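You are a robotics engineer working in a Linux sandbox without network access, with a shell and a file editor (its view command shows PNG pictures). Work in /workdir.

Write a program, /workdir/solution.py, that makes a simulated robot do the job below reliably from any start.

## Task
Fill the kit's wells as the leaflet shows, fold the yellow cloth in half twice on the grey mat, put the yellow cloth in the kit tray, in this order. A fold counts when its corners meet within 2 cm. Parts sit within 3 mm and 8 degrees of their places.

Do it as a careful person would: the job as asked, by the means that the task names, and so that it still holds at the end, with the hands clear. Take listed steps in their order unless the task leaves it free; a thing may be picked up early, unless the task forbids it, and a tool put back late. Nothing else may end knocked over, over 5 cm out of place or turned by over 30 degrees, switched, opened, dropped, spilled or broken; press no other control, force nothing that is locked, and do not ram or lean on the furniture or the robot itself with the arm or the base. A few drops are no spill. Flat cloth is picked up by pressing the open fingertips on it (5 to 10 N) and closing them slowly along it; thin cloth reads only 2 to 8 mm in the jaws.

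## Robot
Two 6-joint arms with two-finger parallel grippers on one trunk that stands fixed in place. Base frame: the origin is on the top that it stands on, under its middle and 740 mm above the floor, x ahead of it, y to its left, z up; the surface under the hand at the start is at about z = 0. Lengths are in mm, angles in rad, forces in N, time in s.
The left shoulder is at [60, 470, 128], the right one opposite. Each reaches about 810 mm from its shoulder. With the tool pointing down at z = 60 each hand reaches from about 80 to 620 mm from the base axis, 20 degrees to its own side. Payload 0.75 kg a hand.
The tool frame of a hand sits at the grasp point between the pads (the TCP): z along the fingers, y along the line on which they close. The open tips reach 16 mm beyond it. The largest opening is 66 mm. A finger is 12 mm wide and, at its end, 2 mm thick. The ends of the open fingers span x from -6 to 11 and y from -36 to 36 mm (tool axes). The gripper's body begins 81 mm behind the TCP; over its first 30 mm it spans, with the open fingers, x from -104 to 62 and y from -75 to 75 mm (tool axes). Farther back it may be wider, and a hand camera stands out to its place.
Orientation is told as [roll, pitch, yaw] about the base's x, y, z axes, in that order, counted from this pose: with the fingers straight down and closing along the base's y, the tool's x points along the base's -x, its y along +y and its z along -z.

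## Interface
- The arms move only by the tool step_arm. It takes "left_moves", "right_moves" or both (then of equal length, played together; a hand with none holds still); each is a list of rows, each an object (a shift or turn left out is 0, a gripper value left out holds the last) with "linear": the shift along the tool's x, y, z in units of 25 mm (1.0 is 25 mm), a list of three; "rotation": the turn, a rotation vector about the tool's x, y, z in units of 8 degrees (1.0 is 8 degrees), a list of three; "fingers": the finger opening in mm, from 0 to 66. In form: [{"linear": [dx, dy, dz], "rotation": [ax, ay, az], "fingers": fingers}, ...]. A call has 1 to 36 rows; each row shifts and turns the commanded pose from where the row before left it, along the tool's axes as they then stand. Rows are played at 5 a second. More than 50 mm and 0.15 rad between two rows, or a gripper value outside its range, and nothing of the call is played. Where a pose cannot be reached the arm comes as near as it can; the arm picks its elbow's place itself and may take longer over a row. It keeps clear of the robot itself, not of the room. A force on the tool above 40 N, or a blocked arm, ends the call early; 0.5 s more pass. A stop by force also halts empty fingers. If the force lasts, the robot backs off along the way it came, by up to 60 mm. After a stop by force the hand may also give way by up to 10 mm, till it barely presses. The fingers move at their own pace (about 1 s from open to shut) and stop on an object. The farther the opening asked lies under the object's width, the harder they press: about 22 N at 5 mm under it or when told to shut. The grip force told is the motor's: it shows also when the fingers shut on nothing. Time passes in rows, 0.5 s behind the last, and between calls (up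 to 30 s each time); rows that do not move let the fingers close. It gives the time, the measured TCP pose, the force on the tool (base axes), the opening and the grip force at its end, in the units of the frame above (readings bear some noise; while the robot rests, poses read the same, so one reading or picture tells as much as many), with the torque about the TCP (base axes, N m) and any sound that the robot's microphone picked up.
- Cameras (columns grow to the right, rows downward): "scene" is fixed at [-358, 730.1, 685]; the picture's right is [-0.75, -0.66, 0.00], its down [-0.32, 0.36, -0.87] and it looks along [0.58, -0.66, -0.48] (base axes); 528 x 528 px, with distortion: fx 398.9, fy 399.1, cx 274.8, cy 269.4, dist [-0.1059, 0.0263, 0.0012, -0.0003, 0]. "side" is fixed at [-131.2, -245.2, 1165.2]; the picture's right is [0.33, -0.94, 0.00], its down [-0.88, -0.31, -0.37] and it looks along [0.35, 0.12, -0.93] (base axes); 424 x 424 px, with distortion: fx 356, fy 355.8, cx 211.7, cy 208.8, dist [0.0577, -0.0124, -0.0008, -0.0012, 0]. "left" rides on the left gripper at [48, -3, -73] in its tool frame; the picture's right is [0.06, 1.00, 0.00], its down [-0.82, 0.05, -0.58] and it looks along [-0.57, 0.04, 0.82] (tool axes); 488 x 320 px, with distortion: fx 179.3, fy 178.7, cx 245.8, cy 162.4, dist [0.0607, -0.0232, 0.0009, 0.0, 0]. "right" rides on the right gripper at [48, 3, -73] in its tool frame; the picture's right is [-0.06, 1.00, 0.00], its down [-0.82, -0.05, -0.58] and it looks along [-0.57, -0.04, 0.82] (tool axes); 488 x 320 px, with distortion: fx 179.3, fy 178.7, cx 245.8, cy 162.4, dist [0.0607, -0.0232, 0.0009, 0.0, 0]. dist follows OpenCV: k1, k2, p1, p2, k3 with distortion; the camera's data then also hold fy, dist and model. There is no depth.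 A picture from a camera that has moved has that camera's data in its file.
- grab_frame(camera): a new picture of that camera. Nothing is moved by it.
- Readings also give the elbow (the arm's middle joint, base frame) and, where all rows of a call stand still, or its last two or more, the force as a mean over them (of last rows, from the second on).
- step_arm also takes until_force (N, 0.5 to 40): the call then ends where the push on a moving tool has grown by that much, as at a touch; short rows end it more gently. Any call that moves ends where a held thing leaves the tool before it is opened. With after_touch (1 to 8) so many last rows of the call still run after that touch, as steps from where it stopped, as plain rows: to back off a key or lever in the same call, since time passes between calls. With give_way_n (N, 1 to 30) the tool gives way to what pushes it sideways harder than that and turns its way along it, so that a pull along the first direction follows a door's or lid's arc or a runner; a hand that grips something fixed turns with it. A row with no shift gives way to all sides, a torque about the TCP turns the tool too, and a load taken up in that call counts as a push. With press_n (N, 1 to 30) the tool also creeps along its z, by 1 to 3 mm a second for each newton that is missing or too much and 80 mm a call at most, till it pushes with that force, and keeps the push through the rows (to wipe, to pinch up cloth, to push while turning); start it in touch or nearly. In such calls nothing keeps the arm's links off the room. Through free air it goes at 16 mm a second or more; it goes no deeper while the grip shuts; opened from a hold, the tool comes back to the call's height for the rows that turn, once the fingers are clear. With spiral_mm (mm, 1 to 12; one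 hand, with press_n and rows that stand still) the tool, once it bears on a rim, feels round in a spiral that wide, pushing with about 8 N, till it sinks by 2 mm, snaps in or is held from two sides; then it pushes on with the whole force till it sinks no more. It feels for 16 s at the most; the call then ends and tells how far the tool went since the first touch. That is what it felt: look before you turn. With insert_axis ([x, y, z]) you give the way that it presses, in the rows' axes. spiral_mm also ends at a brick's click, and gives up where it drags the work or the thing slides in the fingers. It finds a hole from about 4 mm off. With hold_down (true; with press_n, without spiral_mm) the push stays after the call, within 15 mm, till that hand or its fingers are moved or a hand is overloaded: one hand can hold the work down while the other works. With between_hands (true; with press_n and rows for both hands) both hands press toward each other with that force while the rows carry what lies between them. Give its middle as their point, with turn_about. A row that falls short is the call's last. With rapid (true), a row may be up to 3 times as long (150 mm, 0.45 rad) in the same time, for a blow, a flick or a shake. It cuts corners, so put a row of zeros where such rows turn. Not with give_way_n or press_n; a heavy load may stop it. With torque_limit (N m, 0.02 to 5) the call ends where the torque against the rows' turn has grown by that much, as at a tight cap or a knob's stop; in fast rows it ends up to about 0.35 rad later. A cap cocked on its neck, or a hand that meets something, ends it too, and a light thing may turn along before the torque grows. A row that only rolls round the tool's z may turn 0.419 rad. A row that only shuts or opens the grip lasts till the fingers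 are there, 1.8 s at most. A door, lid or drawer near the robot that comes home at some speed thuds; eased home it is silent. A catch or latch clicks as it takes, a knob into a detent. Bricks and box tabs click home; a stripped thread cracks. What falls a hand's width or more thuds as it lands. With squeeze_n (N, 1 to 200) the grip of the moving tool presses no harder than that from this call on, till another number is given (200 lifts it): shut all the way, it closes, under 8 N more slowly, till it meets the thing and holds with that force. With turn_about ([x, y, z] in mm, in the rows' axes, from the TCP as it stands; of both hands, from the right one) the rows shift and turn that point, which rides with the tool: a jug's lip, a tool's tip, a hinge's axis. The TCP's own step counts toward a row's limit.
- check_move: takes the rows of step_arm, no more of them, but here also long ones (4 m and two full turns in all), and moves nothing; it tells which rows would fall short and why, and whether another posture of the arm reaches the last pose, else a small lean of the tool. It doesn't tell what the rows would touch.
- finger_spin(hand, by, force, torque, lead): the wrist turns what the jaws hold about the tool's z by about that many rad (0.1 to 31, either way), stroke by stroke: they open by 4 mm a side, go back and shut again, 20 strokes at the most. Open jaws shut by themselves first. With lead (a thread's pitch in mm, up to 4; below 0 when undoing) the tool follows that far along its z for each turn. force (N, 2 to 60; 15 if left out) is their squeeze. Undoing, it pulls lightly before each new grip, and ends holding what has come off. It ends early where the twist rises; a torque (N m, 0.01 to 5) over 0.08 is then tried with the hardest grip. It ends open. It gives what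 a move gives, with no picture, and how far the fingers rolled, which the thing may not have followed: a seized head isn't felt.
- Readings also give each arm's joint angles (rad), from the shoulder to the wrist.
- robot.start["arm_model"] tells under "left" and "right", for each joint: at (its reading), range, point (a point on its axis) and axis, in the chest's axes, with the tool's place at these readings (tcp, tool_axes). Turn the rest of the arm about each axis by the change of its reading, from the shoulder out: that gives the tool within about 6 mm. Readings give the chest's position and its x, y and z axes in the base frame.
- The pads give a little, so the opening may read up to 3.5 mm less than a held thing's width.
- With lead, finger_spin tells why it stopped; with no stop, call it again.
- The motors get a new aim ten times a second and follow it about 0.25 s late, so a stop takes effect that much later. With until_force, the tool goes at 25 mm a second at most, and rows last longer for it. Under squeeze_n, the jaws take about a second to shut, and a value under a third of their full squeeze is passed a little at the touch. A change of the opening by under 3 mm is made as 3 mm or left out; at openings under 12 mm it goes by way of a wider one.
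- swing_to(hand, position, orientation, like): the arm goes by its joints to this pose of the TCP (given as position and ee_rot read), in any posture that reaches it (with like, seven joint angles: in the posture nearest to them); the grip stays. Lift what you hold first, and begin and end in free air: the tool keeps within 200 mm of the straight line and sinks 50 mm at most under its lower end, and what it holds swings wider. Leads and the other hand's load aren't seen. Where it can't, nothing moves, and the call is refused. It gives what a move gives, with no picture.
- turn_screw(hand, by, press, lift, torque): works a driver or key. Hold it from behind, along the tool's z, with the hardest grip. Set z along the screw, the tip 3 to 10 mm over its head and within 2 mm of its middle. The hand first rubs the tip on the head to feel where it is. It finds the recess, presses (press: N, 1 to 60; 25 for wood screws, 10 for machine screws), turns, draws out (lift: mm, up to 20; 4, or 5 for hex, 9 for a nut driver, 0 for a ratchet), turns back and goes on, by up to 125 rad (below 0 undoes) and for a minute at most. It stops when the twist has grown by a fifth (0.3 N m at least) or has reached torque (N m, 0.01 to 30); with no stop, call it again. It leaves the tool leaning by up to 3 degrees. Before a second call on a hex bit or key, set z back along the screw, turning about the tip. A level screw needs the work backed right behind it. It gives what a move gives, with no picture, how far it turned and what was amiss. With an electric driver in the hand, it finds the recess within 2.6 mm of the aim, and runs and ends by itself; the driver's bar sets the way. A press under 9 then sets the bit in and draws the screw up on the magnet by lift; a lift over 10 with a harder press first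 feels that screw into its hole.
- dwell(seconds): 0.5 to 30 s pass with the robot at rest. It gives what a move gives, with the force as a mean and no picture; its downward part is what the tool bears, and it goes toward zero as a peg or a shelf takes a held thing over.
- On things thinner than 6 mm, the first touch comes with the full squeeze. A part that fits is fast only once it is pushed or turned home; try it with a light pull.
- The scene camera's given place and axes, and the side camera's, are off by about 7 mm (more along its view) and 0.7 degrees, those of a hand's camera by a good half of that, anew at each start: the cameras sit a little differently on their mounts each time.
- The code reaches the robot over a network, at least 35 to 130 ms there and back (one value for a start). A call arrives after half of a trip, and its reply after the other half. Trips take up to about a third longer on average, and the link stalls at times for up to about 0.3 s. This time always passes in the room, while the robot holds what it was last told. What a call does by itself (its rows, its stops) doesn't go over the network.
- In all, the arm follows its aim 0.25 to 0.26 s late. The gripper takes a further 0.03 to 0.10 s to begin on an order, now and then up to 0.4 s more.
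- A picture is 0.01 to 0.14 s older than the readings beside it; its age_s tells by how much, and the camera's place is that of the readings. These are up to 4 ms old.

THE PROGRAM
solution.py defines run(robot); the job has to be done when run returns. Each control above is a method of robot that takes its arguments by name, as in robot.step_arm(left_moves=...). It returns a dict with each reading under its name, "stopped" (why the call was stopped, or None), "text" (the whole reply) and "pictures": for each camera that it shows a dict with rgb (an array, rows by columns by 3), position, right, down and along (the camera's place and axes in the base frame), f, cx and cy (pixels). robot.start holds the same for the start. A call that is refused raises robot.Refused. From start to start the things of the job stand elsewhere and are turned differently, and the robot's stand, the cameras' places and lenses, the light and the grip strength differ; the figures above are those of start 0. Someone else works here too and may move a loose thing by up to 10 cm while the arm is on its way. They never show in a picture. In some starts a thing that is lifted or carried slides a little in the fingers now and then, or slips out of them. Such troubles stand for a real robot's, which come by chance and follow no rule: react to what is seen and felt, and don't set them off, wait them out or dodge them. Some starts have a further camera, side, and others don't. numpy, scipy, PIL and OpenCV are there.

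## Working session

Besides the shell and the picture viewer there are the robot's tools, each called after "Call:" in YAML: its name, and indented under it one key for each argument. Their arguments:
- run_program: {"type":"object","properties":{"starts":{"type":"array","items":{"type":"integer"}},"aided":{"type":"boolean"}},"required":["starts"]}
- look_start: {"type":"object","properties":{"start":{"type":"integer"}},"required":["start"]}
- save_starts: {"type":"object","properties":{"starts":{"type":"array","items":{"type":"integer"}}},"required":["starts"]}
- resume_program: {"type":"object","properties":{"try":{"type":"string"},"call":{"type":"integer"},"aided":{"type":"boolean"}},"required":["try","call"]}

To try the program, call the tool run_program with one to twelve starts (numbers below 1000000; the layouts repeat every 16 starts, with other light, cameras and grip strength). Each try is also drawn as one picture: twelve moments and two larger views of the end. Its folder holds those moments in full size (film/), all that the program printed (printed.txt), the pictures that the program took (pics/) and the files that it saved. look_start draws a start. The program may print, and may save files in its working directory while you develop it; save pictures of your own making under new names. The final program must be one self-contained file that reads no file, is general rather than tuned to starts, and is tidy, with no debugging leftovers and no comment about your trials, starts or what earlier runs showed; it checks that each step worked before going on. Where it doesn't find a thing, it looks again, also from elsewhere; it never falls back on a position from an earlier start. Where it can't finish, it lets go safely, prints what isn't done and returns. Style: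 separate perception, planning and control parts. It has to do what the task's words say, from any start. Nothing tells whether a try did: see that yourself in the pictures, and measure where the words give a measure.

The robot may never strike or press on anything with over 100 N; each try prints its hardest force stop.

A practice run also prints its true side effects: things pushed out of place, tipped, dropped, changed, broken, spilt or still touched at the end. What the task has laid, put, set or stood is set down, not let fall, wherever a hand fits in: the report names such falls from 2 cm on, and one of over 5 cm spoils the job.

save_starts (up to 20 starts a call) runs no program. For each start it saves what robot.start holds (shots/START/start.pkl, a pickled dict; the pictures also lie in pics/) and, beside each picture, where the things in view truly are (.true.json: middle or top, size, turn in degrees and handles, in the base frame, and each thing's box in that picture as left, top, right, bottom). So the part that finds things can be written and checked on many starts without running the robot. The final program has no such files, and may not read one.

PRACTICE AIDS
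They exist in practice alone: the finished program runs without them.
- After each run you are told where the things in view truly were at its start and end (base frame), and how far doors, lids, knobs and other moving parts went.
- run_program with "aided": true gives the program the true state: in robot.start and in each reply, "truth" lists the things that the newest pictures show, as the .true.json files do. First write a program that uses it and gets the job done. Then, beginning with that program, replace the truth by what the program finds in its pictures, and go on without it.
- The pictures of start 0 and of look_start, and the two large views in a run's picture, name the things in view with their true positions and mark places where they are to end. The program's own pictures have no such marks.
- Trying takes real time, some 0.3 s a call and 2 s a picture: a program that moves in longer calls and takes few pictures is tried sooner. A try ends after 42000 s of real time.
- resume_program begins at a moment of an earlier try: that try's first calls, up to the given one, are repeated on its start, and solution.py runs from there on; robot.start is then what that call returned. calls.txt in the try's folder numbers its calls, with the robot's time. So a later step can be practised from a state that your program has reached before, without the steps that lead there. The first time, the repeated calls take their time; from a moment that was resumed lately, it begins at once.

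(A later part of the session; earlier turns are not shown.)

```bash
cd /workdir; for s in 61 62 63 64; do echo "== $s"; grep -v -E "touch|bare|landed" runs/025_start$s/log.txt | cut -c1-210; done; grep -E "bare" runs/025_start60/log.txt
```

```text
== 61
[27 25s] agreeing [386, 2201]
[111 150s] press2 13 square [245. 170.   0.]
[119 158s] LOOK heap 4 [[107, 129, 1], [167, 66, 1], [125, 30, 29], [233, 161, 1]] [63, 87, 104, 116, 130, 173] 0.26 59.0 | seen 24 [202, 84, 153, 202] 28 65 MB 314
[119 158s] DRAG left [233.4 157.6   0. ] [400. 300.   0.] c3@4 m0.80
[126 176s] pinched l [-0.1 -1.   2.5] 12N gap 3.1
[128 179s] open hang [[-84, 73, 1], [-96, -84, 5], [42, -45, 6], [165, 145, 18]] [[164, 136, 36], [13, -505, 217]] [2.7, 65.9]
[140 194s] LOOK open 4 [[161, 244, 1], [149, 86, 5], [287, 125, 7], [390, 319, 1]] [143, 159, 173, 219, 241, 335] 0.61 32.0 | seen 58 [186, 312, 332, 161] 17 21 MB 319
[140 194s] SPREAD -1 False -39 ('right', 'left') [(array([343.4,  65. ]), 'c2@82 m0.31'), (array([389.5, 316.8]), 'c3@2 m0.73')]
[150 220s] pinched l [0.3 0.6 2.5] 12N gap 1.2 r [-0.4  0.9  1.8] 6N gap 2.3
[151 222s] STOP stopped in row 4 (left hand): the held thing left the tool; the commanded pose is now the measured one
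[154 225s] open hang [[43, -142, 1], [209, -128, 152], [147, -161, 201], [152, -86, 1]] [[125, 91, 297], [130, -115, 292]] [0.4, 2.3]
[168 250s] LOOK open 4 [[288, 28, 1], [290, 1, 5], [237, -2, 1], [385, 93, 1]] [27, 53, 59, 117, 132, 176] 0.33 44.0 | seen 30 [204, 152, 98, 277] 34 21 MB 324
[168 250s] DRAG left [155.8  47.    0. ] [155. 360.   0.] c2@94 m0.19
[175 266s] pinched l [-0.2 -1.   4.2] 11N gap 4.3
[177 269s] open hang [[-32, -63, 1], [-119, 95, 1], [-124, 153, 1], [46, -8, 12]] [[-90, 201, 34], [12, -504, 211]] [3.5, 65.9]
[189 283s] LOOK open 4 [[213, 107, 1], [128, 261, 1], [107, 315, 1], [291, 162, 10]] [58, 96, 176, 191, 233, 239] 0.43 35.0 | seen 40 [215, 271, 88, 231] 41 17 MB 326
[189 283s] DRAG left [214.  109.1   0. ] [295. -20.   0.] c0@2 m0.93
[196 301s] pinched l [-1.4  1.1  2.4] 10N gap 2.7
[198 303s] open hang [[47, -208, 23], [-84, -115, 1], [-114, -66, 1], [116, -173, 8]] [[54, -200, 39], [11, -504, 211]] [2.3, 65.9]
[209 317s] LOOK open 4 [[272, -39, 1], [161, 55, 1], [131, 104, 1], [361, -3, 9]] [57, 96, 145, 200, 208, 253] 0.4 35.0 | seen 37 [210, 180, 280, 93] 29 28 MB 329
[209 317s] DRAG left [164.6 179.4   0. ] [155. 360.   0.] c2@82 m0.70
[217 331s] pinched l [-1.  -2.7  4.9] 11N gap 4.3
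[219 334s] open hang [[-52, -57, 1], [-129, 107, 1], [-123, 139, 3], [37, -25, 11]] [[-89, 195, 36], [11, -504, 211]] [3.9, 65.9]
[232 351s] LOOK open 4 [[193, 112, 1], [113, 272, 1], [117, 303, 1], [282, 144, 8]] [31, 95, 179, 206, 212, 229] 0.43 27.0 | seen 40 [208, 280, 98, 220] 33 20 MB 333
[232 351s] DRAG left [194.  115.1   0. ] [225. -20.   0.] c0@3 m0.64
[240 370s] pinched l [0.4 0.7 2.3] 12N gap 2.7
[241 372s] STOP stopped in row 4 (left hand): the held thing left the tool; the commanded pose is now the measured one
[243 374s] open hang [[-58, -73, 1], [-137, 100, 1], [-128, 133, 1], [32, -42, 8]] [[-19, -200, 35], [11, -504, 211]] [0.0, 65.9]
[256 390s] LOOK open 4 [[187, 97, 1], [108, 270, 1], [117, 303, 1], [277, 128, 8]] [34, 95, 190, 218, 221, 237] 0.43 27.0 | seen 40 [206, 282, 93, 230] 32 19 MB 337
[256 390s] DRAG left [188.   99.1   0. ] [225. -20.   0.] c0@2 m0.90
[263 408s] pinched l [-0.2 -0.1  2.4] 8N gap 2.7
[265 410s] open hang [[-9, -212, 32], [-111, -71, 1], [-125, 1, 1], [62, -206, 20]] [[-15, -198, 39], [11, -504, 211]] [2.3, 65.9]
[276 425s] LOOK open 4 [[203, -50, 1], [134, 98, 1], [120, 170, 1], [300, -42, 8]] [73, 98, 163, 217, 235, 278] 0.41 27.0 | seen 38 [188, 293, 102, 212] 29 23 MB 340
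[276 425s] DRAG left [178.  200.2   0. ] [225. 360.   0.] c2@65 m0.46
[283 443s] pinched l [-0.8  0.2  4. ] 12N gap 7.4
[285 445s] open hang [[-54, -31, 1], [-71, 155, 1], [-56, 212, 13], [47, -27, 10]] [[-19, 199, 34], [11, -504, 211]] [4.3, 65.9]
[296 460s] LOOK open 4 [[191, 139, 1], [165, 288, 1], [174, 354, 1], [292, 143, 9]] [67, 101, 151, 193, 216, 242] 0.41 31.0 | seen 38 [200, 245, 117, 207] 13 15 MB 347
[296 460s] DRAG left [192.7 140.6   0. ] [225. -20.   0.] c0@2 m0.74
[304 473s] pinched l [-0.3  0.1  2.5] 8N gap 0.0
[304 473s] MISSED
[314 486s] LOOK open 4 [[184, 134, 1], [160, 291, 1], [174, 354, 1], [281, 128, 8]] [65, 97, 159, 203, 220, 250] 0.41 34.0 | seen 38 [194, 257, 112, 211] 9 17 MB 347
[314 486s] DRAG left [285.  131.1   0. ] [400.  30.   0.] c3@5 m0.45
[321 504s] pinched l [0.3 0.5 2.9] 10N gap 3.5
[323 506s] open hang [[-37, -127, 2], [-5, 30, 1], [-34, 21, 1], [160, -157, 19]] [[161, -148, 33], [11, -504, 211]] [2.7, 65.9]
[335 521s] LOOK open 4 [[209, 42, 2], [240, 200, 1], [211, 191, 1], [384, 26, 3]] [30, 149, 161, 176, 226, 239] 0.44 33.0 | seen 42 [230, 299, 149, 156] 46 17 MB 351
[335 521s] SLIDE left [421.3  21.    0. ] [-90.9 -17.1   0. ] c3@38 m0.53
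[342 536s] slid [(array([269.4,  12.6,   3.8]), array([ 5.1, -6.1,  6.3]))]
[351 549s] LOOK open 4 [[144, 86, 2], [241, 217, 1], [212, 220, 1], [301, -10, 3]] [29, 150, 163, 183, 235, 246] 0.44 32.0 | seen 42 [220, 300, 150, 162] 46 19 MB 355
[351 549s] SPREAD 1 True -46 ('right', 'left') [(array([326.5, -28.2]), 'c3@32 m0.49'), (array([355.2, 254.9]), 'c1@120 m0.31')]
[361 574s] pinched r [-0.7  0.7  3.5] 9N gap 1.2 l [ 0.6 -0.1  3.2] 13N gap 2.3
[364 578s] open hang [[-176, -31, 85], [-199, 98, 223], [-180, 127, 218], [-204, -113, 277]] [[-171, 109, 301], [-172, -110, 293]] [2.3, 1.2]
[378 604s] LOOK open 4 [[166, 117, 3], [274, 271, 1], [267, 303, 1], [323, 42, 13]] [33, 174, 188, 212, 235, 268] 0.47 37.0 | seen 44 [230, 273, 103, 223] 35 17 MB 360
[378 604s] time up
[378 604s] real 2930
== 62
[27 23s] agreeing [352, 2362]
[106 137s] press2 8 square [240. 165.   0.]
[114 144s] LOOK heap 4 [[45, 129, 8], [109, 61, 1], [86, 5, 12], [231, 152, 1]] [62, 94, 130, 153, 188, 208] 0.3 64.0 | seen 28 [190, 93, 202, 194] 20 45 MB 313
[114 144s] DRAG left [230.3 149.1   0. ] [395. 295.   0.] c3@4 m0.84
[121 161s] pinched l [-0.2 -0.4  2.2] 12N gap 4.3
[123 163s] open hang [[-90, 103, 1], [-108, -73, 14], [176, -119, 1], [162, 148, 16]] [[160, 138, 34], [17, -498, 218]] [2.8, 65.9]
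[136 178s] LOOK open 4 [[149, 267, 1], [132, 92, 14], [416, 46, 1], [402, 324, 1]] [177, 259, 279, 288, 347, 357] 0.77 52.0 | seen 74 [288, 291, 304, 182] 22 10 MB 317
[136 178s] SLIDE left [132.2  88.9   0. ] [  11.6 -131.4    0. ] c1@3 m0.77
[143 190s] slid [(array([184.6,  18.3,   2.8]), array([-1.5, 10.6,  7.5]))]
[152 199s] LOOK open 4 [[94, 186, 1], [192, -43, 14], [423, 45, 1], [347, 321, 1]] [248, 250, 286, 287, 358, 396] 0.89 28.0 | seen 84 [288, 264, 275, 283] 12 17 MB 319
[152 199s] SPREAD -1 False -47 ('left', 'right') [(array([ 95.2, 185.7]), 'c0@1 m0.82'), (array([191. , -45.9]), 'c1@3 m0.93')]
[162 224s] pinched l [-1.4 -0.5  2.4] 10N gap 2.9 r [-1.1 -0.9  1.2] 8N gap 2.9
[165 228s] open hang [[120, 119, 283], [118, -128, 276], [152, -150, 55], [146, 137, 50]] [[125, 106, 299], [127, -122, 298]] [2.7, 2.8]
[179 249s] LOOK open 4 [[124, 286, 1], [119, 28, 1], [360, 17, 1], [371, 309, 1]] [241, 248, 258, 292, 358, 378] 0.81 27.0 | seen 78 [236, 297, 252, 283] 2 9 MB 326
[179 249s] SPREAD 1 True -47 ('right', 'left') [(array([357.6,  18. ]), 'c2@2 m0.71'), (array([368.5, 306.7]), 'c3@3 m0.79')]
[189 272s] pinched r [0.6 1.7 0.9] 6N gap 3.2 l [-0.3  0.2  2.1] 8N gap 3.2
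[192 276s] open hang [[-187, 146, 49], [-197, -138, 44], [-178, -140, 276], [-170, 150, 281]] [[-176, 137, 300], [-172, -130, 294]] [2.9, 2.9]
[206 296s] LOOK open 4 [[92, 309, 1], [92, 16, 1], [386, 27, 1], [326, 309, 2]] [234, 289, 293, 294, 375, 407] 0.92 20.0 | seen 89 [279, 292, 263, 294] 1 5 MB 333
[206 296s] FLAT
[206 296s] FOLD [265.  80.   0.] -29 {'right': array([   0.,    0., -100.]), 'left': array([   0.,    0., -100.])}
[220 325s] pinched r [-0.5  0.4  1.2] 7N gap 3.8 l [1.  0.3 2.4] 10N gap 4.1
[222 325s] fold1 pinch [[107, 309, 1], [107, 16, 1], [367, 21, 1], [321, 309, 1]] [[233, 291, 3], [235, 39, 1]] [4.1, 3.8]
[225 329s] fold1 hang [[89, 226, 17], [97, -66, 15], [99, -67, 10], [92, 229, 15]] [[97, 208, 147], [99, -45, 145]] [2.8, 2.1]
[229 334s] fold1 land [[134, 225, 3], [133, -68, 3], [137, -70, 3], [132, 228, 2]] [[265, 205, 7], [265, -45, 7]] [2.8, 2.1]
[241 350s] LOOK fold1 4 [[134, 225, 3], [133, -68, 3], [137, -70, 3], [132, 228, 2]] [4, 4, 293, 295, 296, 298] 0.52 12.0 | seen 49 [147, 295, 149, 298] 1 5 MB 338
[241 350s] RESULT1 [4, 4]
[241 350s] FOLD [205.  85.   0.] -65 {'right': array([-12.,  -0., -99.]), 'left': array([-47.,  -0., -88.])}
[241 350s] press2 8 hands 2
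[241 350s] FOLD [205.  85.   0.] -65 {'right': array([-12.,  -0., -99.]), 'left': array([-47.,  -0., -88.])}
[252 380s] pinched r [-0.3 -0.8  1.9] 10N gap 7.6 l [ 1.4 -0.5  3. ] 10N gap 3.8
[254 380s] fold2 pinch [[131, 204, 3], [129, -48, 2], [134, -55, 4], [129, 207, 2]] [[258, 76, 6], [147, 74, 2]] [3.8, 7.6]
[257 383s] fold2 hang [[137, -60, 13], [135, -86, 15], [143, -90, 2], [143, -62, 8]] [[257, -82, 146], [148, -84, 143]] [3.6, 3.9]
[262 389s] fold2 land [[128, -29, 1], [138, -46, 8], [140, -52, 6], [132, -44, 1]] [[259, 85, 10], [151, 86, 10]] [4.5, 5.2]
[274 412s] LOOK fold2 4 [[137, -20, 1], [145, -32, 8], [150, -42, 6], [142, -34, 1]] [8, 10, 12, 15, 16, 25] 0.27 20.0 | seen 26 [156, 147, 151, 156] 3 7 MB 344
[274 412s] RESULT2 hands 2 [8, 10, 12, 15, 16, 25] [[-6, 12, 1], [-2, -2, 1], [6, -9, 6], [1, 0, 8]] flat 25
[284 430s] pinched r [-0.  -0.7  3.8] 2N gap 3.1
[285 430s] stow2 pinch [[139, -24, 1], [147, -39, 8], [152, -47, 6], [144, -38, 1]] [[299, 409, 213], [200, 89, 6]] [65.9, 3.1]
[287 434s] stow2 hang [[140, -47, 13], [136, -81, 6], [138, -80, 4], [146, -50, 10]] [[298, 409, 213], [201, -89, 142]] [65.9, 2.9]
[291 439s] stow2 land [[129, -32, 1], [141, -60, 9], [138, -56, 4], [142, -36, 1]] [[298, 409, 213], [205, 74, 8]] [65.9, 3.1]
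[303 454s] LOOK stow2 4 [[129, -33, 1], [140, -58, 9], [139, -56, 5], [142, -37, 1]] [5, 14, 20, 23, 25, 28] 0.26 23.0 | seen 25 [159, 147, 147, 148] 5 11 MB 349
[303 454s] RESULT3 v2 tray False [5, 14, 20, 23, 25, 28] [[-8, 13, 1], [5, 9, 1], [1, -10, 5], [2, -12, 9]] flat 27
[311 470s] STOP stopped in row 3 (right hand): the held thing left the tool; the commanded pose is now the measured one
[312 476s] pinched r [1.1 1.9 3.3] 7N gap 4.6
[313 476s] stow3 pinch [[128, -42, 1], [150, -51, 9], [139, -66, 7], [141, -46, 1]] [[300, 409, 213], [209, 60, 4]] [65.9, 4.6]
[315 484s] stow3 hang [[28, -276, 5], [56, -344, 31], [121, -268, 6], [116, -137, 5]] [[300, 409, 213], [88, -322, 143]] [65.9, 2.1]
[318 488s] stow3 land [[23, -264, 13], [42, -265, 9], [123, -268, 10], [123, -145, 5]] [[300, 409, 213], [90, -157, 14]] [65.9, 2.1]
[329 498s] LOOK stow3 4 [[23, -264, 13], [41, -266, 8], [123, -269, 11], [123, -145, 5]] [19, 82, 100, 124, 146, 155] 0.24 50.0 | seen 22 [155, 176, 129, 129] 28 17 MB 355
[329 498s] RESULT3 v3 tray True [19, 82, 100, 124, 146, 155] [[45, 91, 5], [-36, -30, 8], [46, -33, 11], [-54, -28, 13]] flat 155
[329 498s] real 2578
== 63
[27 23s] agreeing [358, 2184]
[116 147s] press2 13 square [250. 165.   0.]
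[124 154s] LOOK heap 4 [[73, 124, 11], [152, 93, 1], [165, 46, 38], [206, 196, 1]] [61, 85, 116, 124, 152, 160] 0.26 65.0 | seen 24 [142, 153, 157, 166] 18 49 MB 313
[124 154s] DRAG left [205.6 192.7   0. ] [405. 355.   0.] c3@3 m0.80
[131 171s] pinched l [-0.1 -0.3  1.7] 10N gap 3.3
[133 174s] open hang [[-75, 141, 1], [-82, -36, 16], [203, -52, 1], [167, 204, 25]] [[163, 196, 36], [8, -501, 215]] [3.3, 66.0]
[145 188s] LOOK open 4 [[175, 307, 1], [168, 129, 16], [453, 113, 1], [404, 380, 1]] [179, 240, 272, 286, 338, 345] 0.74 32.0 | seen 73 [292, 280, 299, 183] 20 14 MB 318
[145 188s] SLIDE left [168.8 128.5   0. ] [  43.6 -133.     0. ] c1@1 m0.60
[152 203s] slid [(array([246.1,  60.2,   1.9]), array([-3.7,  8.3,  6. ]))]
[161 216s] LOOK open 4 [[118, 247, 1], [242, -10, 14], [498, 103, 1], [379, 360, 1]] [281, 284, 284, 286, 395, 406] 0.95 14.0 | seen 91 [290, 275, 290, 290] 3 4 MB 319
[161 216s] SPREAD -1 True -35 ('left', 'right') [(array([122.4, 246.9]), 'c0@4 m0.84'), (array([241. ,  -9.9]), 'c1@1 m0.75')]
[171 242s] pinched r [ 0.1 -0.6  2.6] 10N gap 3.3 l [-0.4  0.1  1.8] 13N gap 2.7
[174 245s] open hang [[115, 135, 286], [116, -142, 276], [148, -158, 51], [136, 124, 51]] [[123, 118, 301], [123, -137, 298]] [2.7, 2.4]
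[188 267s] LOOK open 4 [[139, 298, 1], [124, 13, 1], [371, 10, 1], [369, 296, 2]] [230, 247, 285, 286, 369, 375] 0.83 30.0 | seen 80 [230, 286, 263, 296] 7 15 MB 328
[188 267s] SPREAD 1 True -43 ('right', 'left') [(array([368.1,  11.9]), 'c2@3 m0.81'), (array([369.9, 294.4]), 'c3@2 m0.69')]
[199 289s] pinched l [0.5 1.3 1.8] 10N gap 2.4 r [-0.2  0.   2.3] 5N gap 2.4
[202 293s] open hang [[-192, 159, 61], [-208, -133, 50], [-168, -135, 266], [-173, 139, 283]] [[-177, 132, 300], [-176, -131, 288]] [2.4, 2.4]
[217 320s] LOOK open 4 [[117, 322, 1], [113, 24, 6], [381, 30, 1], [367, 302, 1]] [252, 268, 272, 298, 377, 394] 0.89 26.0 | seen 87 [268, 288, 264, 299] 1 3 MB 334
[217 320s] FLAT
[217 320s] FOLD [265.  80.   0.] -30 {'left': array([   0.,    0., -100.]), 'right': array([   0.,    0., -100.])}
[229 346s] pinched l [0.2 0.7 1.9] 11N gap 3.9 r [0.7 1.1 2.4] 6N gap 2.7
[231 346s] fold1 pinch [[132, 320, 1], [128, 23, 6], [376, 25, 4], [368, 302, 1]] [[262, 296, 2], [256, 43, 2]] [3.9, 2.7]
[234 350s] fold1 hang [[98, 229, 12], [89, -67, 14], [99, -66, 10], [100, 222, 14]] [[96, 207, 148], [97, -46, 143]] [2.7, 2.7]
[238 354s] fold1 land [[129, 225, 2], [136, -72, 11], [137, -71, 5], [135, 222, 1]] [[264, 205, 7], [265, -45, 8]] [3.0, 2.7]
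[250 368s] LOOK fold1 4 [[129, 225, 1], [136, -72, 11], [137, -71, 4], [135, 222, 1]] [7, 7, 293, 294, 296, 297] 0.51 13.0 | seen 49 [147, 294, 150, 299] 2 4 MB 341
[250 368s] RESULT1 [7, 7]
[250 368s] FOLD [205.  85.   0.] -57 {'right': array([-12.,  -0., -99.]), 'left': array([-47.,  -1., -88.])}
[250 368s] press2 13 hands 2
[250 368s] FOLD [205.  85.   0.] -57 {'right': array([-12.,  -0., -99.]), 'left': array([-47.,  -1., -88.])}
[264 396s] pinched r [ 0.3 -0.9  3.2] 13N gap 2.4 l [ 1.1 -0.7  2.7] 13N gap 3.0
[264 396s] MISSED
[275 413s] LOOK fold2 4 [[126, 215, 2], [140, -65, 12], [138, -65, 5], [134, 218, 2]] [7, 9, 280, 281, 283, 283] 0.49 16.0 | seen 47 [149, 283, 147, 289] 2 5 MB 344
[275 413s] press2 15 hands 2
[275 413s] FOLD [205.  85.   0.] -56 {'right': array([-12.,  -1., -99.]), 'left': array([-47.,  -2., -88.])}
[286 440s] pinched r [-1.2  0.3  2.9] 13N gap 7.8 l [ 1.6 -0.1  2.3] 12N gap 3.6
[288 440s] fold2 pinch [[124, 199, 3], [139, -58, 10], [137, -57, 4], [133, 204, 4]] [[260, 78, 5], [148, 75, 4]] [3.6, 7.8]
[291 444s] fold2 hang [[132, -81, 11], [141, -89, 6], [141, -78, 4], [144, -71, 10]] [[256, -81, 148], [146, -87, 140]] [3.3, 2.7]
[296 450s] fold2 land [[121, -27, 1], [133, -46, 11], [129, -44, 5], [136, -42, 1]] [[261, 85, 11], [153, 86, 9]] [3.6, 2.7]
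[299 454s] SHORT ['row 5 (row 5: the arm is stretched; short by 7.0 mm and 0.0 rad)']
[309 468s] LOOK fold2 4 [[118, -8, 1], [130, -26, 11], [126, -25, 4], [132, -22, 1]] [7, 8, 11, 19, 21, 24] 0.25 25.0 | seen 25 [157, 150, 148, 149] 2 8 MB 349
[309 468s] RESULT2 hands 2 [7, 8, 11, 19, 21, 24] [[-9, 12, 1], [6, -2, 1], [0, -5, 4], [4, -6, 11]] flat 22
[320 491s] pinched r [0.6 2.  4.5] 14N gap 3.3
[321 491s] stow3 pinch [[118, -20, 1], [145, -17, 13], [128, -35, 5], [134, -34, 1]] [[296, 407, 208], [200, 91, 5]] [66.0, 3.3]
[323 495s] stow3 hang [[136, 8, 2], [172, -116, 28], [139, -6, 1], [151, 0, 1]] [[296, 407, 208], [206, -84, 140]] [66.0, 2.4]
[325 498s] stow3 land [[131, 40, 1], [141, -18, 51], [139, -2, 4], [151, 0, 1]] [[296, 407, 208], [205, 76, 11]] [66.0, 2.4]
[337 512s] LOOK stow3 4 [[131, 39, 1], [136, -17, 49], [138, -2, 3], [151, 0, 1]] [13, 42, 44, 48, 53, 74] 0.18 73.0 | seen 18 [158, 91, 133, 134] 14 24 MB 356
[337 512s] RESULT3 v3 tray False [13, 42, 44, 48, 53, 74] [[-8, 34, 1], [12, -5, 1], [-1, -7, 3], [-2, -22, 49]] flat 56
[337 512s] real 2487
== 64
[27 25s] agreeing [394, 2186]
[112 156s] press2 8 square [245. 165.   0.]
[120 164s] LOOK heap 4 [[60, 159, 2], [105, 85, 1], [102, -70, 18], [214, 159, 1]] [86, 132, 154, 156, 233, 255] 0.34 63.0 | seen 32 [174, 118, 186, 253] 25 50 MB 312
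[120 164s] DRAG left [213.3 156.7   0. ] [400. 325.   0.] c3@2 m0.78
[127 182s] pinched l [ 0.6 -0.2  2.2] 9N gap 2.5
[129 185s] open hang [[-87, 129, 7], [-119, -40, 7], [167, -84, 1], [168, 180, 19]] [[159, 172, 33], [14, -498, 216]] [2.4, 66.0]
[142 201s] LOOK open 4 [[158, 294, 7], [127, 125, 7], [412, 81, 1], [395, 350, 1]] [171, 243, 270, 288, 331, 349] 0.76 34.0 | seen 72 [288, 274, 308, 172] 18 19 MB 317
[142 201s] SLIDE left [128.8 125.4   0. ] [  36.  -135.3    0. ] c1@1 m0.85
[149 214s] slid [(array([206.4,  49. ,   2.1]), array([-2. ,  9.7, 11.3]))]
[158 224s] LOOK open 4 [[127, 200, 11], [197, -19, 6], [428, 77, 1], [353, 348, 1]] [230, 250, 270, 282, 326, 399] 0.86 36.0 | seen 82 [277, 287, 258, 293] 12 22 MB 321
[158 224s] SPREAD -1 False -77 ('right', 'left') [(array([197. , -17.9]), 'c1@1 m0.78'), (array([425.7,  78.4]), 'c2@3 m0.82')]
[169 252s] pinched l [1.1 0.1 2.2] 6N gap 2.5 r [-1.   1.3  1.8] 4N gap 2.5
[172 256s] open hang [[115, -141, 47], [137, -132, 281], [138, 112, 278], [138, 133, 62]] [[128, 105, 302], [126, -122, 296]] [2.4, 2.5]
[186 277s] LOOK open 4 [[359, 17, 1], [170, 24, 4], [177, 293, 5], [376, 288, 1]] [189, 199, 269, 272, 330, 335] 0.72 36.0 | seen 69 [221, 300, 215, 272] 6 15 MB 330
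[186 277s] SPREAD 1 True -44 ('right', 'left') [(array([371.4,  18.8]), 'c0@12 m0.60'), (array([362.7, 312.6]), 'c3@28 m0.53')]
[197 308s] pinched l [ 0.2 -0.4  2. ] 7N gap 4.3 r [ 1.4 -0.5  2.2] 8N gap 2.9
[200 312s] open hang [[-160, -135, 269], [-204, -140, 67], [-191, 141, 61], [-167, 124, 280]] [[-173, 127, 300], [-174, -129, 297]] [2.5, 2.7]
[215 338s] LOOK open 4 [[351, 23, 3], [127, 21, 1], [124, 311, 1], [388, 280, 3]] [224, 260, 266, 290, 367, 368] 0.85 17.0 | seen 82 [251, 292, 250, 296] 1 5 MB 334
[215 338s] FLAT
[215 338s] FOLD [265.  80.   0.] -31 {'right': array([   0.,    0., -100.]), 'left': array([   0.,    0., -100.])}
[228 367s] pinched r [-0.4 -0.9  1.4] 9N gap 2.1 l [ 0.1 -1.7  2.5] 6N gap 2.2
[230 367s] fold1 pinch [[348, 22, 1], [144, 21, 1], [139, 311, 1], [386, 288, 5]] [[269, 297, 2], [273, 43, 1]] [2.2, 2.1]
[233 372s] fold1 hang [[87, -66, 16], [77, -65, 16], [73, 226, 21], [107, 217, 23]] [[98, 203, 151], [97, -47, 144]] [2.2, 1.9]
[237 377s] fold1 land [[141, -71, 8], [134, -67, 9], [132, 222, 1], [164, 198, 1]] [[265, 206, 6], [265, -45, 7]] [2.2, 2.1]
[249 395s] LOOK fold1 4 [[141, -71, 8], [135, -68, 9], [132, 221, 2], [164, 198, 1]] [7, 40, 267, 269, 289, 292] 0.49 14.0 | seen 48 [146, 296, 149, 297] 1 5 MB 338
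[249 395s] RESULT1 [7, 40]
[249 395s] press2 8 hands 1
[249 395s] FOLD [205.  85.   0.] -7 {'right': array([   0.,    0., -100.])}
[261 423s] pinched r [1.  0.7 2.1] 6N gap 4.8
[262 423s] fold2 pinch [[142, -68, 9], [134, -53, 10], [126, 199, 18], [166, 192, 1]] [[296, 409, 211], [205, 76, 2]] [66.0, 4.8]
[264 427s] fold2 hang [[143, -74, 14], [174, -83, 8], [137, -48, 23], [267, 17, 1]] [[296, 409, 211], [205, -84, 149]] [66.0, 1.9]
[268 432s] fold2 land [[149, -76, 9], [138, -32, 1], [137, -11, 1], [269, 14, 1]] [[296, 409, 211], [203, 85, 7]] [66.0, 1.9]
[280 449s] LOOK fold2 4 [[148, -77, 8], [137, -34, 1], [136, -12, 1], [269, 14, 1]] [22, 45, 66, 136, 141, 152] 0.26 55.0 | seen 25 [189, 115, 107, 222] 31 28 MB 342
[280 449s] RESULT2 hands 1 [22, 45, 66, 136, 141, 152] [[-36, -7, 1], [-37, 15, 1], [97, 41, 1], [-24, -50, 8]] flat 152
[280 449s] DRAG left [129.  102.6   0. ] [375. 355.   0.] c2@114 m0.89
[288 470s] pinched l [1.1 0.2 3.3] 9N gap 3.4
[290 474s] open hang [[-45, 32, 1], [33, 207, 1], [-7, 147, 8], [54, -16, 21]] [[136, 199, 33], [14, -497, 212]] [1.8, 66.0]
[302 488s] LOOK open 4 [[200, 197, 1], [273, 367, 1], [238, 311, 8], [300, 150, 21]] [66, 113, 121, 174, 185, 220] 0.35 39.0 | seen 33 [161, 270, 116, 189] 40 18 MB 345
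[302 488s] DRAG left [247.2 163.1   0. ] [400. -25.   0.] c3@55 m0.55
[309 507s] pinched l [-0.6  0.2  2.6] 11N gap 2.2
[311 509s] open hang [[0, -134, 1], [87, 38, 1], [47, -15, 9], [144, -214, 21]] [[157, -199, 32], [13, -498, 212]] [2.2, 66.0]
[322 524s] LOOK open 4 [[246, 26, 1], [332, 202, 1], [291, 150, 8], [383, -61, 23]] [67, 132, 163, 195, 230, 268] 0.39 37.0 | seen 36 [195, 288, 96, 196] 36 18 MB 348
[322 524s] DRAG left [334.9 199.5   0. ] [400. 355.   0.] c1@4 m0.91
[329 540s] pinched l [0.3 0.6 2.1] 11N gap 2.9
[331 542s] open hang [[1, 81, 1], [152, 209, 27], [108, 181, 59], [109, -34, 25]] [[156, 201, 35], [13, -498, 212]] [2.7, 66.0]
[343 558s] LOOK open 4 [[245, 246, 1], [378, 366, 8], [326, 341, 35], [354, 130, 25]] [64, 129, 162, 179, 213, 238] 0.35 38.0 | seen 33 [192, 237, 74, 244] 9 18 MB 352
[343 558s] DRAG left [248.  245.2   0. ] [ 90. -25.   0.] c0@4 m0.84
[351 577s] pinched l [0.  0.2 2.2] 9N gap 4.5
[353 580s] open hang [[-159, -202, 23], [-71, 23, 6], [-113, 16, 7], [25, -174, 20]] [[-152, -202, 34], [13, -498, 212]] [2.1, 66.0]
[366 596s] LOOK open 4 [[61, -23, 2], [174, 188, 6], [131, 179, 7], [268, -10, 20]] [44, 208, 215, 219, 233, 239] 0.4 47.0 | seen 36 [239, 193, 86, 243] 34 24 MB 357
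[366 596s] DRAG left [250.2 179.    0. ] [400. 295.   0.] c1@77 m0.51
[373 614s] pinched l [-0.3  1.5  3.9] 9N gap 3.6
[375 616s] open hang [[-38, -22, 1], [111, 141, 1], [64, 155, 4], [121, -99, 19]] [[162, 138, 35], [13, -498, 212]] [2.9, 66.0]
[388 631s] LOOK open 4 [[205, 142, 1], [353, 308, 1], [310, 318, 1], [366, 66, 19]] [44, 178, 205, 222, 243, 258] 0.4 38.0 | seen 38 [190, 252, 115, 219] 24 17 MB 360
[388 631s] time up
[388 631s] real 3155
[142 196s] bare 515 0
[165 240s] bare 2229 137
[166 240s] bare 512 0
[179 267s] bare 2249 138
[180 267s] bare 499 0
[193 296s] bare 2260 141
[194 296s] bare 490 0
[207 326s] bare 2213 136
[208 326s] bare 502 0
[221 360s] bare 2160 193
[222 360s] bare 762 0
[233 384s] bare 1670 0
[255 413s] bare 1885 0
[271 433s] bare 1364 0
[289 463s] bare 1337 0
[290 463s] bare 804 25
[316 515s] bare 1772 97
[317 515s] bare 764 0
[330 543s] bare 1726 93
[331 543s] bare 753 0
[344 571s] bare 1691 81
[345 571s] bare 776 0
[358 599s] bare 1726 93
[359 599s] bare 756 0
```

```bash
cd /workdir; cat dev/snaps.py dev/orth.py; python3 dev/orth.py 'fold|stow' 5 170 0.9 025_start62 025_start63 025_start57 025_start58 
```

```text
import sys; sys.path.insert(0,'/workdir/dev')
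from an import *
# usage: snaps.py pattern cols RUN...
ims=[];lab=[]
for run in sys.argv[3:]:
    L=load(run)
    for tag,a,b in sorted(L['keep'].get('snaps',[])+L['keep'].get('looks',[]),key=lambda t:t[1]):
        if __import__('re').search(sys.argv[1],tag):
            for c in L['calls'][a:b]:
                if c['name']=='grab_frame' and c['kw']['camera'] in('left','right'):
                    ims.append(np.asarray(c['reply']['pictures'][c['kw']['camera']]['rgb'])[:260,50:440]); lab.append(f"{run[9:]} {tag} {c['kw']['camera'][0]}")
sheet(ims,int(sys.argv[2]),labels=lab)
import sys; sys.path.insert(0,'/workdir/dev')
from an import *
def top(views,mid,half,cell,z=4):
    ax=np.arange(half,-half,-cell); G=grid(mid[0]+ax,mid[1]+ax,[z]); acc=np.zeros((len(G),3)); W=np.zeros(len(G))
    for v in views:
        px=v.project(G); c,seen=v.lookup(v.rgb,px); d=G-v.pose.p
        w=seen*(abs(d[:,2])/norm(d)**2*400)**30; acc+=c*w[:,None]; W+=w
    return (acc/np.maximum(W,1e-60)[:,None]).reshape(len(ax),len(ax),3).astype(np.uint8).copy()
def tops(run,pat,half=175,cell=1.0):
    L,sc,vs=calibrated(run); off=L['keep']['off']
    for tag,a,b in L['keep'].get('looks',[]):
        if __import__('re').search(pat,tag):
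            t=L['calls'][b-1]['truth']['yellow cloth']; C=off(np.array(t['own_corners'])); mid=off(np.array(t['centre']))
            im=top([v for v in vs if a<=v.index<b],mid,half,cell)
            for k,c in enumerate(C):
                p=((mid+half-c)[[1,0]]/cell).astype(int); cv2.circle(im,tuple(p),3,(255,0,0),1); cv2.putText(im,f'{k}:{c[2]:.0f}',tuple(p+[5,5]),0,0.36,(200,0,0),1)
            yield im,f"{run[9:]} {tag} {b} {t['lies_open']} t{t['top_z']:.0f}"
if __name__=='__main__':
    r=[x for run in sys.argv[5:] for x in tops(run,sys.argv[1],float(sys.argv[3]),float(sys.argv[4]))]
    sheet([x[0] for x in r],int(sys.argv[2]),labels=[x[1] for x in r])
```

View /tmp/s.png

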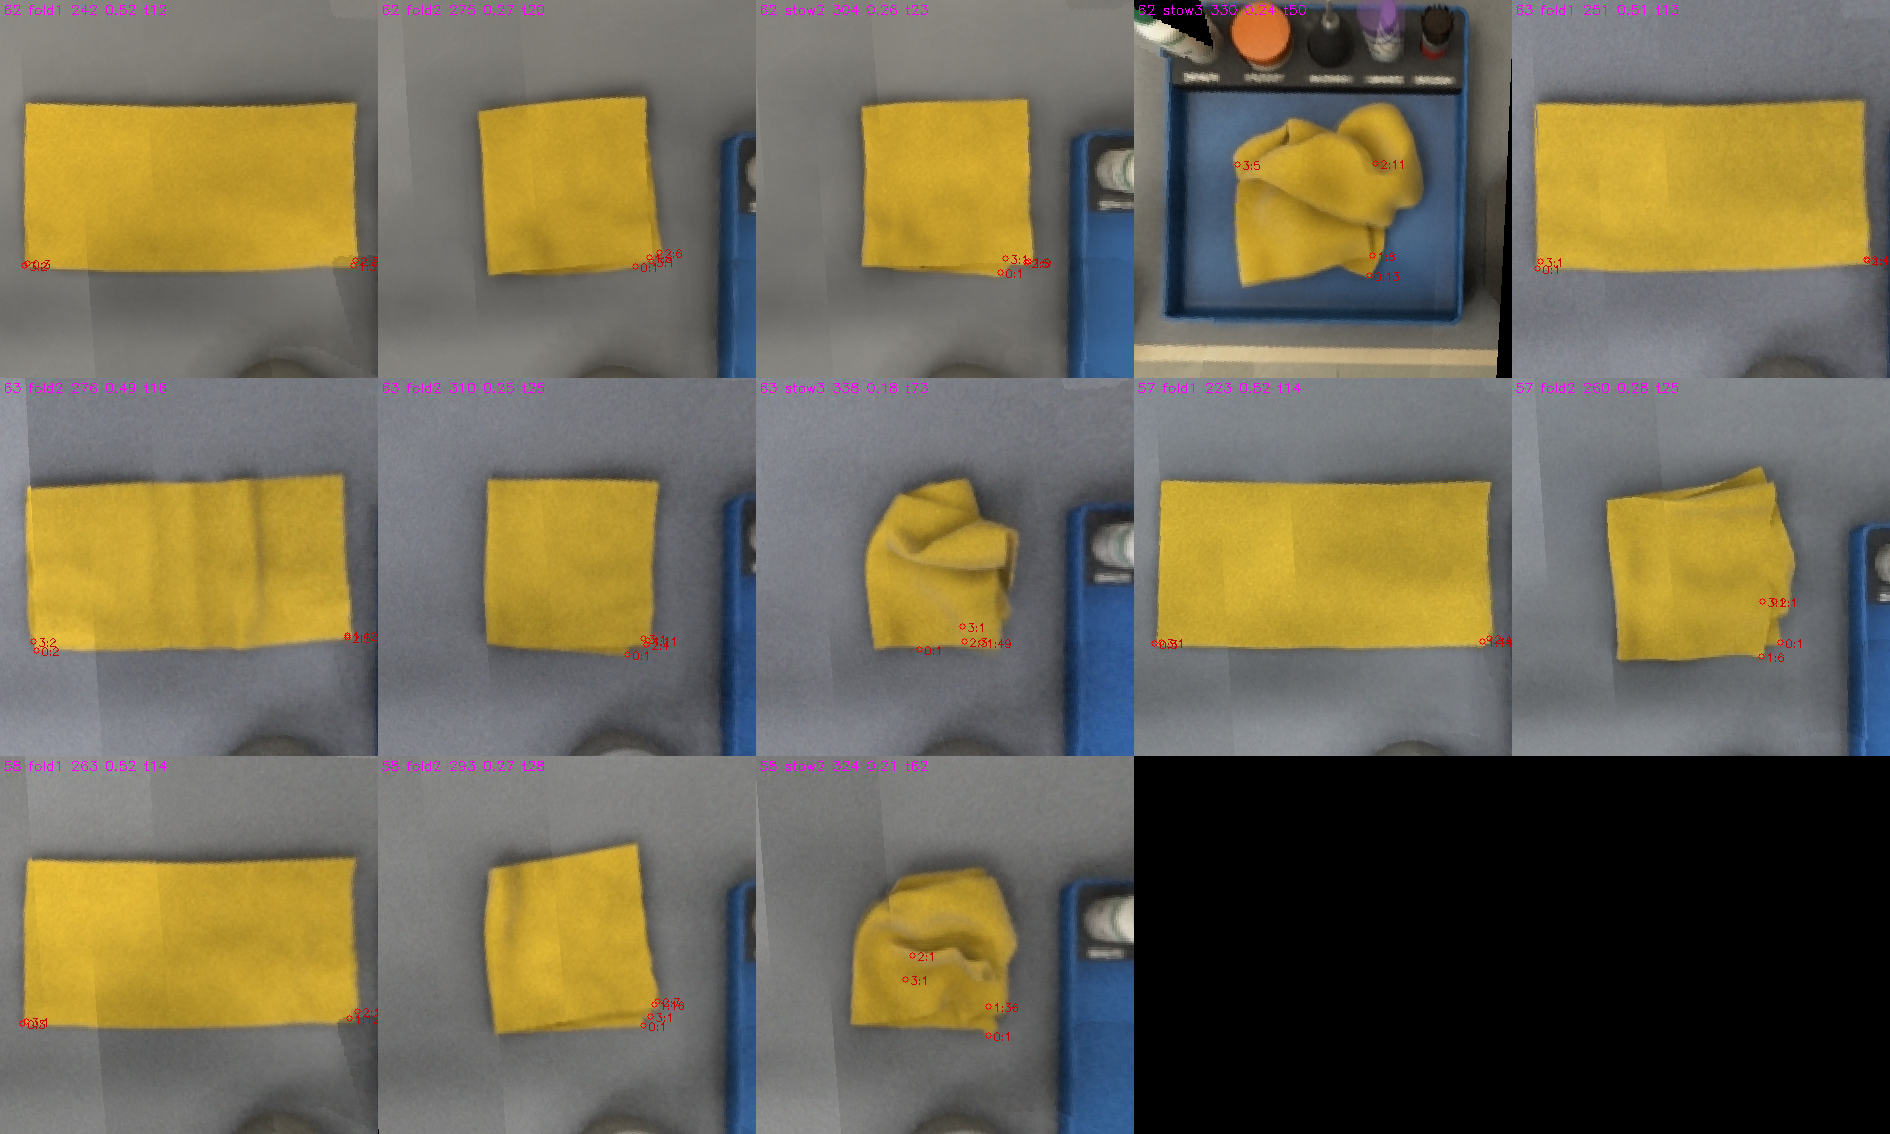

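```bash
cd /workdir
cat > solution.py <<'EOF'
import time,os
def run(robot):
    a=time.time(); robot.dwell(seconds=8); print(os.getcwd()[-12:],a,time.time())
EOF
```

```text
(no output)
```

Call:
resume_program:
  try: "013_start20"
  call: 5
  aided: true

```text
start 20: the program ran to its end; ended at 14 s after 1 calls; force stops 0; side effects: none; picture: runs/026_start20/film.png
truly, at the start (base frame, mm): swab tube middle [264.0, -8.0, 42.0], turned 162.0 degrees; air blower middle [323.0, -110.0, 49.0], turned -92.0 degrees; dust brush middle [325.0, -4.0, 35.0], turned -9.0 degrees; spray bottle middle [334.0, -186.0, 51.0], turned 121.0 degrees; putty jar middle [325.0, -302.0, 23.0], turned 23.0 degrees; yellow cloth middle [151.0, 102.0, 20.0], its own corners [[68.0, 150.0, 6.0], [132.0, 86.0, 1.0], [170.0, -30.0, 27.0], [228.0, 200.0, 1.0]], 31% lying open; grey mat top [272.0, -70.0, 0.0], turned -90.0 degrees; kit tray top [93.0, -220.0, 4.0], turned -90.0 degrees; leaflet middle [500.0, -136.0, 133.0], turned -92.0 degrees; kit tray middle [125.0, -220.0, 15.0], turned -90.0 degrees
truly, at the end (base frame, mm): swab tube middle [264.0, -8.0, 42.0], turned 162.0 degrees; air blower middle [323.0, -110.0, 49.0], turned -92.0 degrees; dust brush middle [325.0, -4.0, 35.0], turned -9.0 degrees; spray bottle middle [334.0, -186.0, 51.0], turned 121.0 degrees; putty jar middle [325.0, -302.0, 23.0], turned 23.0 degrees; yellow cloth middle [151.0, 102.0, 20.0], its own corners [[68.0, 150.0, 6.0], [132.0, 86.0, 1.0], [170.0, -30.0, 27.0], [228.0, 200.0, 1.0]], 31% lying open; grey mat top [272.0, -70.0, 0.0], turned -90.0 degrees; kit tray top [93.0, -220.0, 4.0], turned -90.0 degrees; kit tray middle [125.0, -220.0, 15.0], turned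 -90.0 degrees; leaflet middle [500.0, -136.0, 133.0], turned -92.0 degrees
/026_start20 1798444504.8683817 1798444517.354804
```

Call:
resume_program:
  try: "013_start21"
  call: 5
  aided: true

```text
start 21: the program ran to its end; ended at 14 s after 1 calls; force stops 0; side effects: none; picture: runs/027_start21/film.png
truly, at the start (base frame, mm): swab tube middle [354.0, -346.0, 42.0], turned 5.0 degrees; air blower middle [310.0, -440.0, 49.0], turned -113.0 degrees; dust brush middle [347.0, -68.0, 35.0], turned -154.0 degrees; spray bottle middle [374.0, -245.0, 51.0], turned -150.0 degrees; putty jar middle [298.0, -242.0, 23.0], turned -179.0 degrees; yellow cloth middle [220.0, 62.0, 23.0], its own corners [[167.0, 145.0, 7.0], [204.0, 58.0, 1.0], [152.0, 38.0, 1.0], [315.0, 104.0, 1.0]], 23% lying open; grey mat top [272.0, -70.0, 0.0], turned -90.0 degrees; kit tray top [93.0, -220.0, 4.0], turned -90.0 degrees; scrap tray middle [237.0, 685.0, 12.0], turned -90.0 degrees; leaflet middle [436.0, 860.0, 133.0], turned -90.0 degrees; new charging board middle [107.0, 700.0, 15.0], turned -90.0 degrees; kit tray middle [125.0, -220.0, 15.0], turned -90.0 degrees; parts board middle [107.0, 700.0, 7.0], turned -90.0 degrees; leaflet middle [524.0, -128.0, 133.0], turned -93.0 degrees
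truly, at the end (base frame, mm): swab tube middle [354.0, -346.0, 42.0], turned 5.0 degrees; air blower middle [310.0, -440.0, 49.0], turned -113.0 degrees; dust brush middle [347.0, -68.0, 35.0], turned -154.0 degrees; spray bottle middle [374.0, -245.0, 51.0], turned -150.0 degrees; putty jar middle [298.0, -242.0, 23.0], turned -179.0 degrees; yellow cloth middle [220.0, 62.0, 23.0], its own corners [[167.0, 145.0, 7.0], [204.0, 58.0, 1.0], [152.0, 38.0, 1.0], [315.0, 104.0, 1.0]], 23% lying open; grey mat top [272.0, -70.0, 0.0], turned -90.0 degrees; kit tray top [93.0, -220.0, 4.0], turned -90.0 degrees; kit tray middle [125.0, -220.0, 15.0], turned -90.0 degrees; leaflet middle [524.0, -128.0, 133.0], turned -93.0 degrees
/027_start21 1798444554.4352696 1798444568.6230159
```

```bash
ls -la --time-style=full-iso /workdir/runs/02[67]*
```

```text
/workdir/runs/026_start20:
total 804
drwxr-xr-x   4 agent agent   4096 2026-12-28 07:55:26.007584253 +0000 .
drwxr-xr-x 114 agent agent   4096 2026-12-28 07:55:43.999583445 +0000 ..
-rw-r--r--   1 agent agent    102 1970-01-01 00:00:00.000000000 +0000 calls.txt
drwxr-xr-x   2 agent agent   4096 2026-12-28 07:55:25.995584254 +0000 film
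-rw-r--r--   1 agent agent 793449 1970-01-01 00:00:00.000000000 +0000 film.png
drwxr-xr-x   2 agent agent   4096 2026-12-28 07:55:04.840180188 +0000 pics
-rw-r--r--   1 agent agent     50 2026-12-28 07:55:17.351671617 +0000 printed.txt
-rw-r--r--   1 agent agent    113 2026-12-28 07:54:52.533161244 +0000 solution.py

/workdir/runs/027_start21:
total 756
drwxr-xr-x   4 agent agent   4096 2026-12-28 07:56:16.979581964 +0000 .
drwxr-xr-x 114 agent agent   4096 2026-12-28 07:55:43.999583445 +0000 ..
-rw-r--r--   1 agent agent    102 1970-01-01 00:00:00.000000000 +0000 calls.txt
drwxr-xr-x   2 agent agent   4096 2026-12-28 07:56:16.963581965 +0000 film
-rw-r--r--   1 agent agent 744626 1970-01-01 00:00:00.000000000 +0000 film.png
drwxr-xr-x   2 agent agent   4096 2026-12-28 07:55:54.404826403 +0000 pics
-rw-r--r--   1 agent agent     51 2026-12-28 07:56:08.619582340 +0000 printed.txt
-rw-r--r--   1 agent agent    113 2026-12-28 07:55:44.018680288 +0000 solution.py
```

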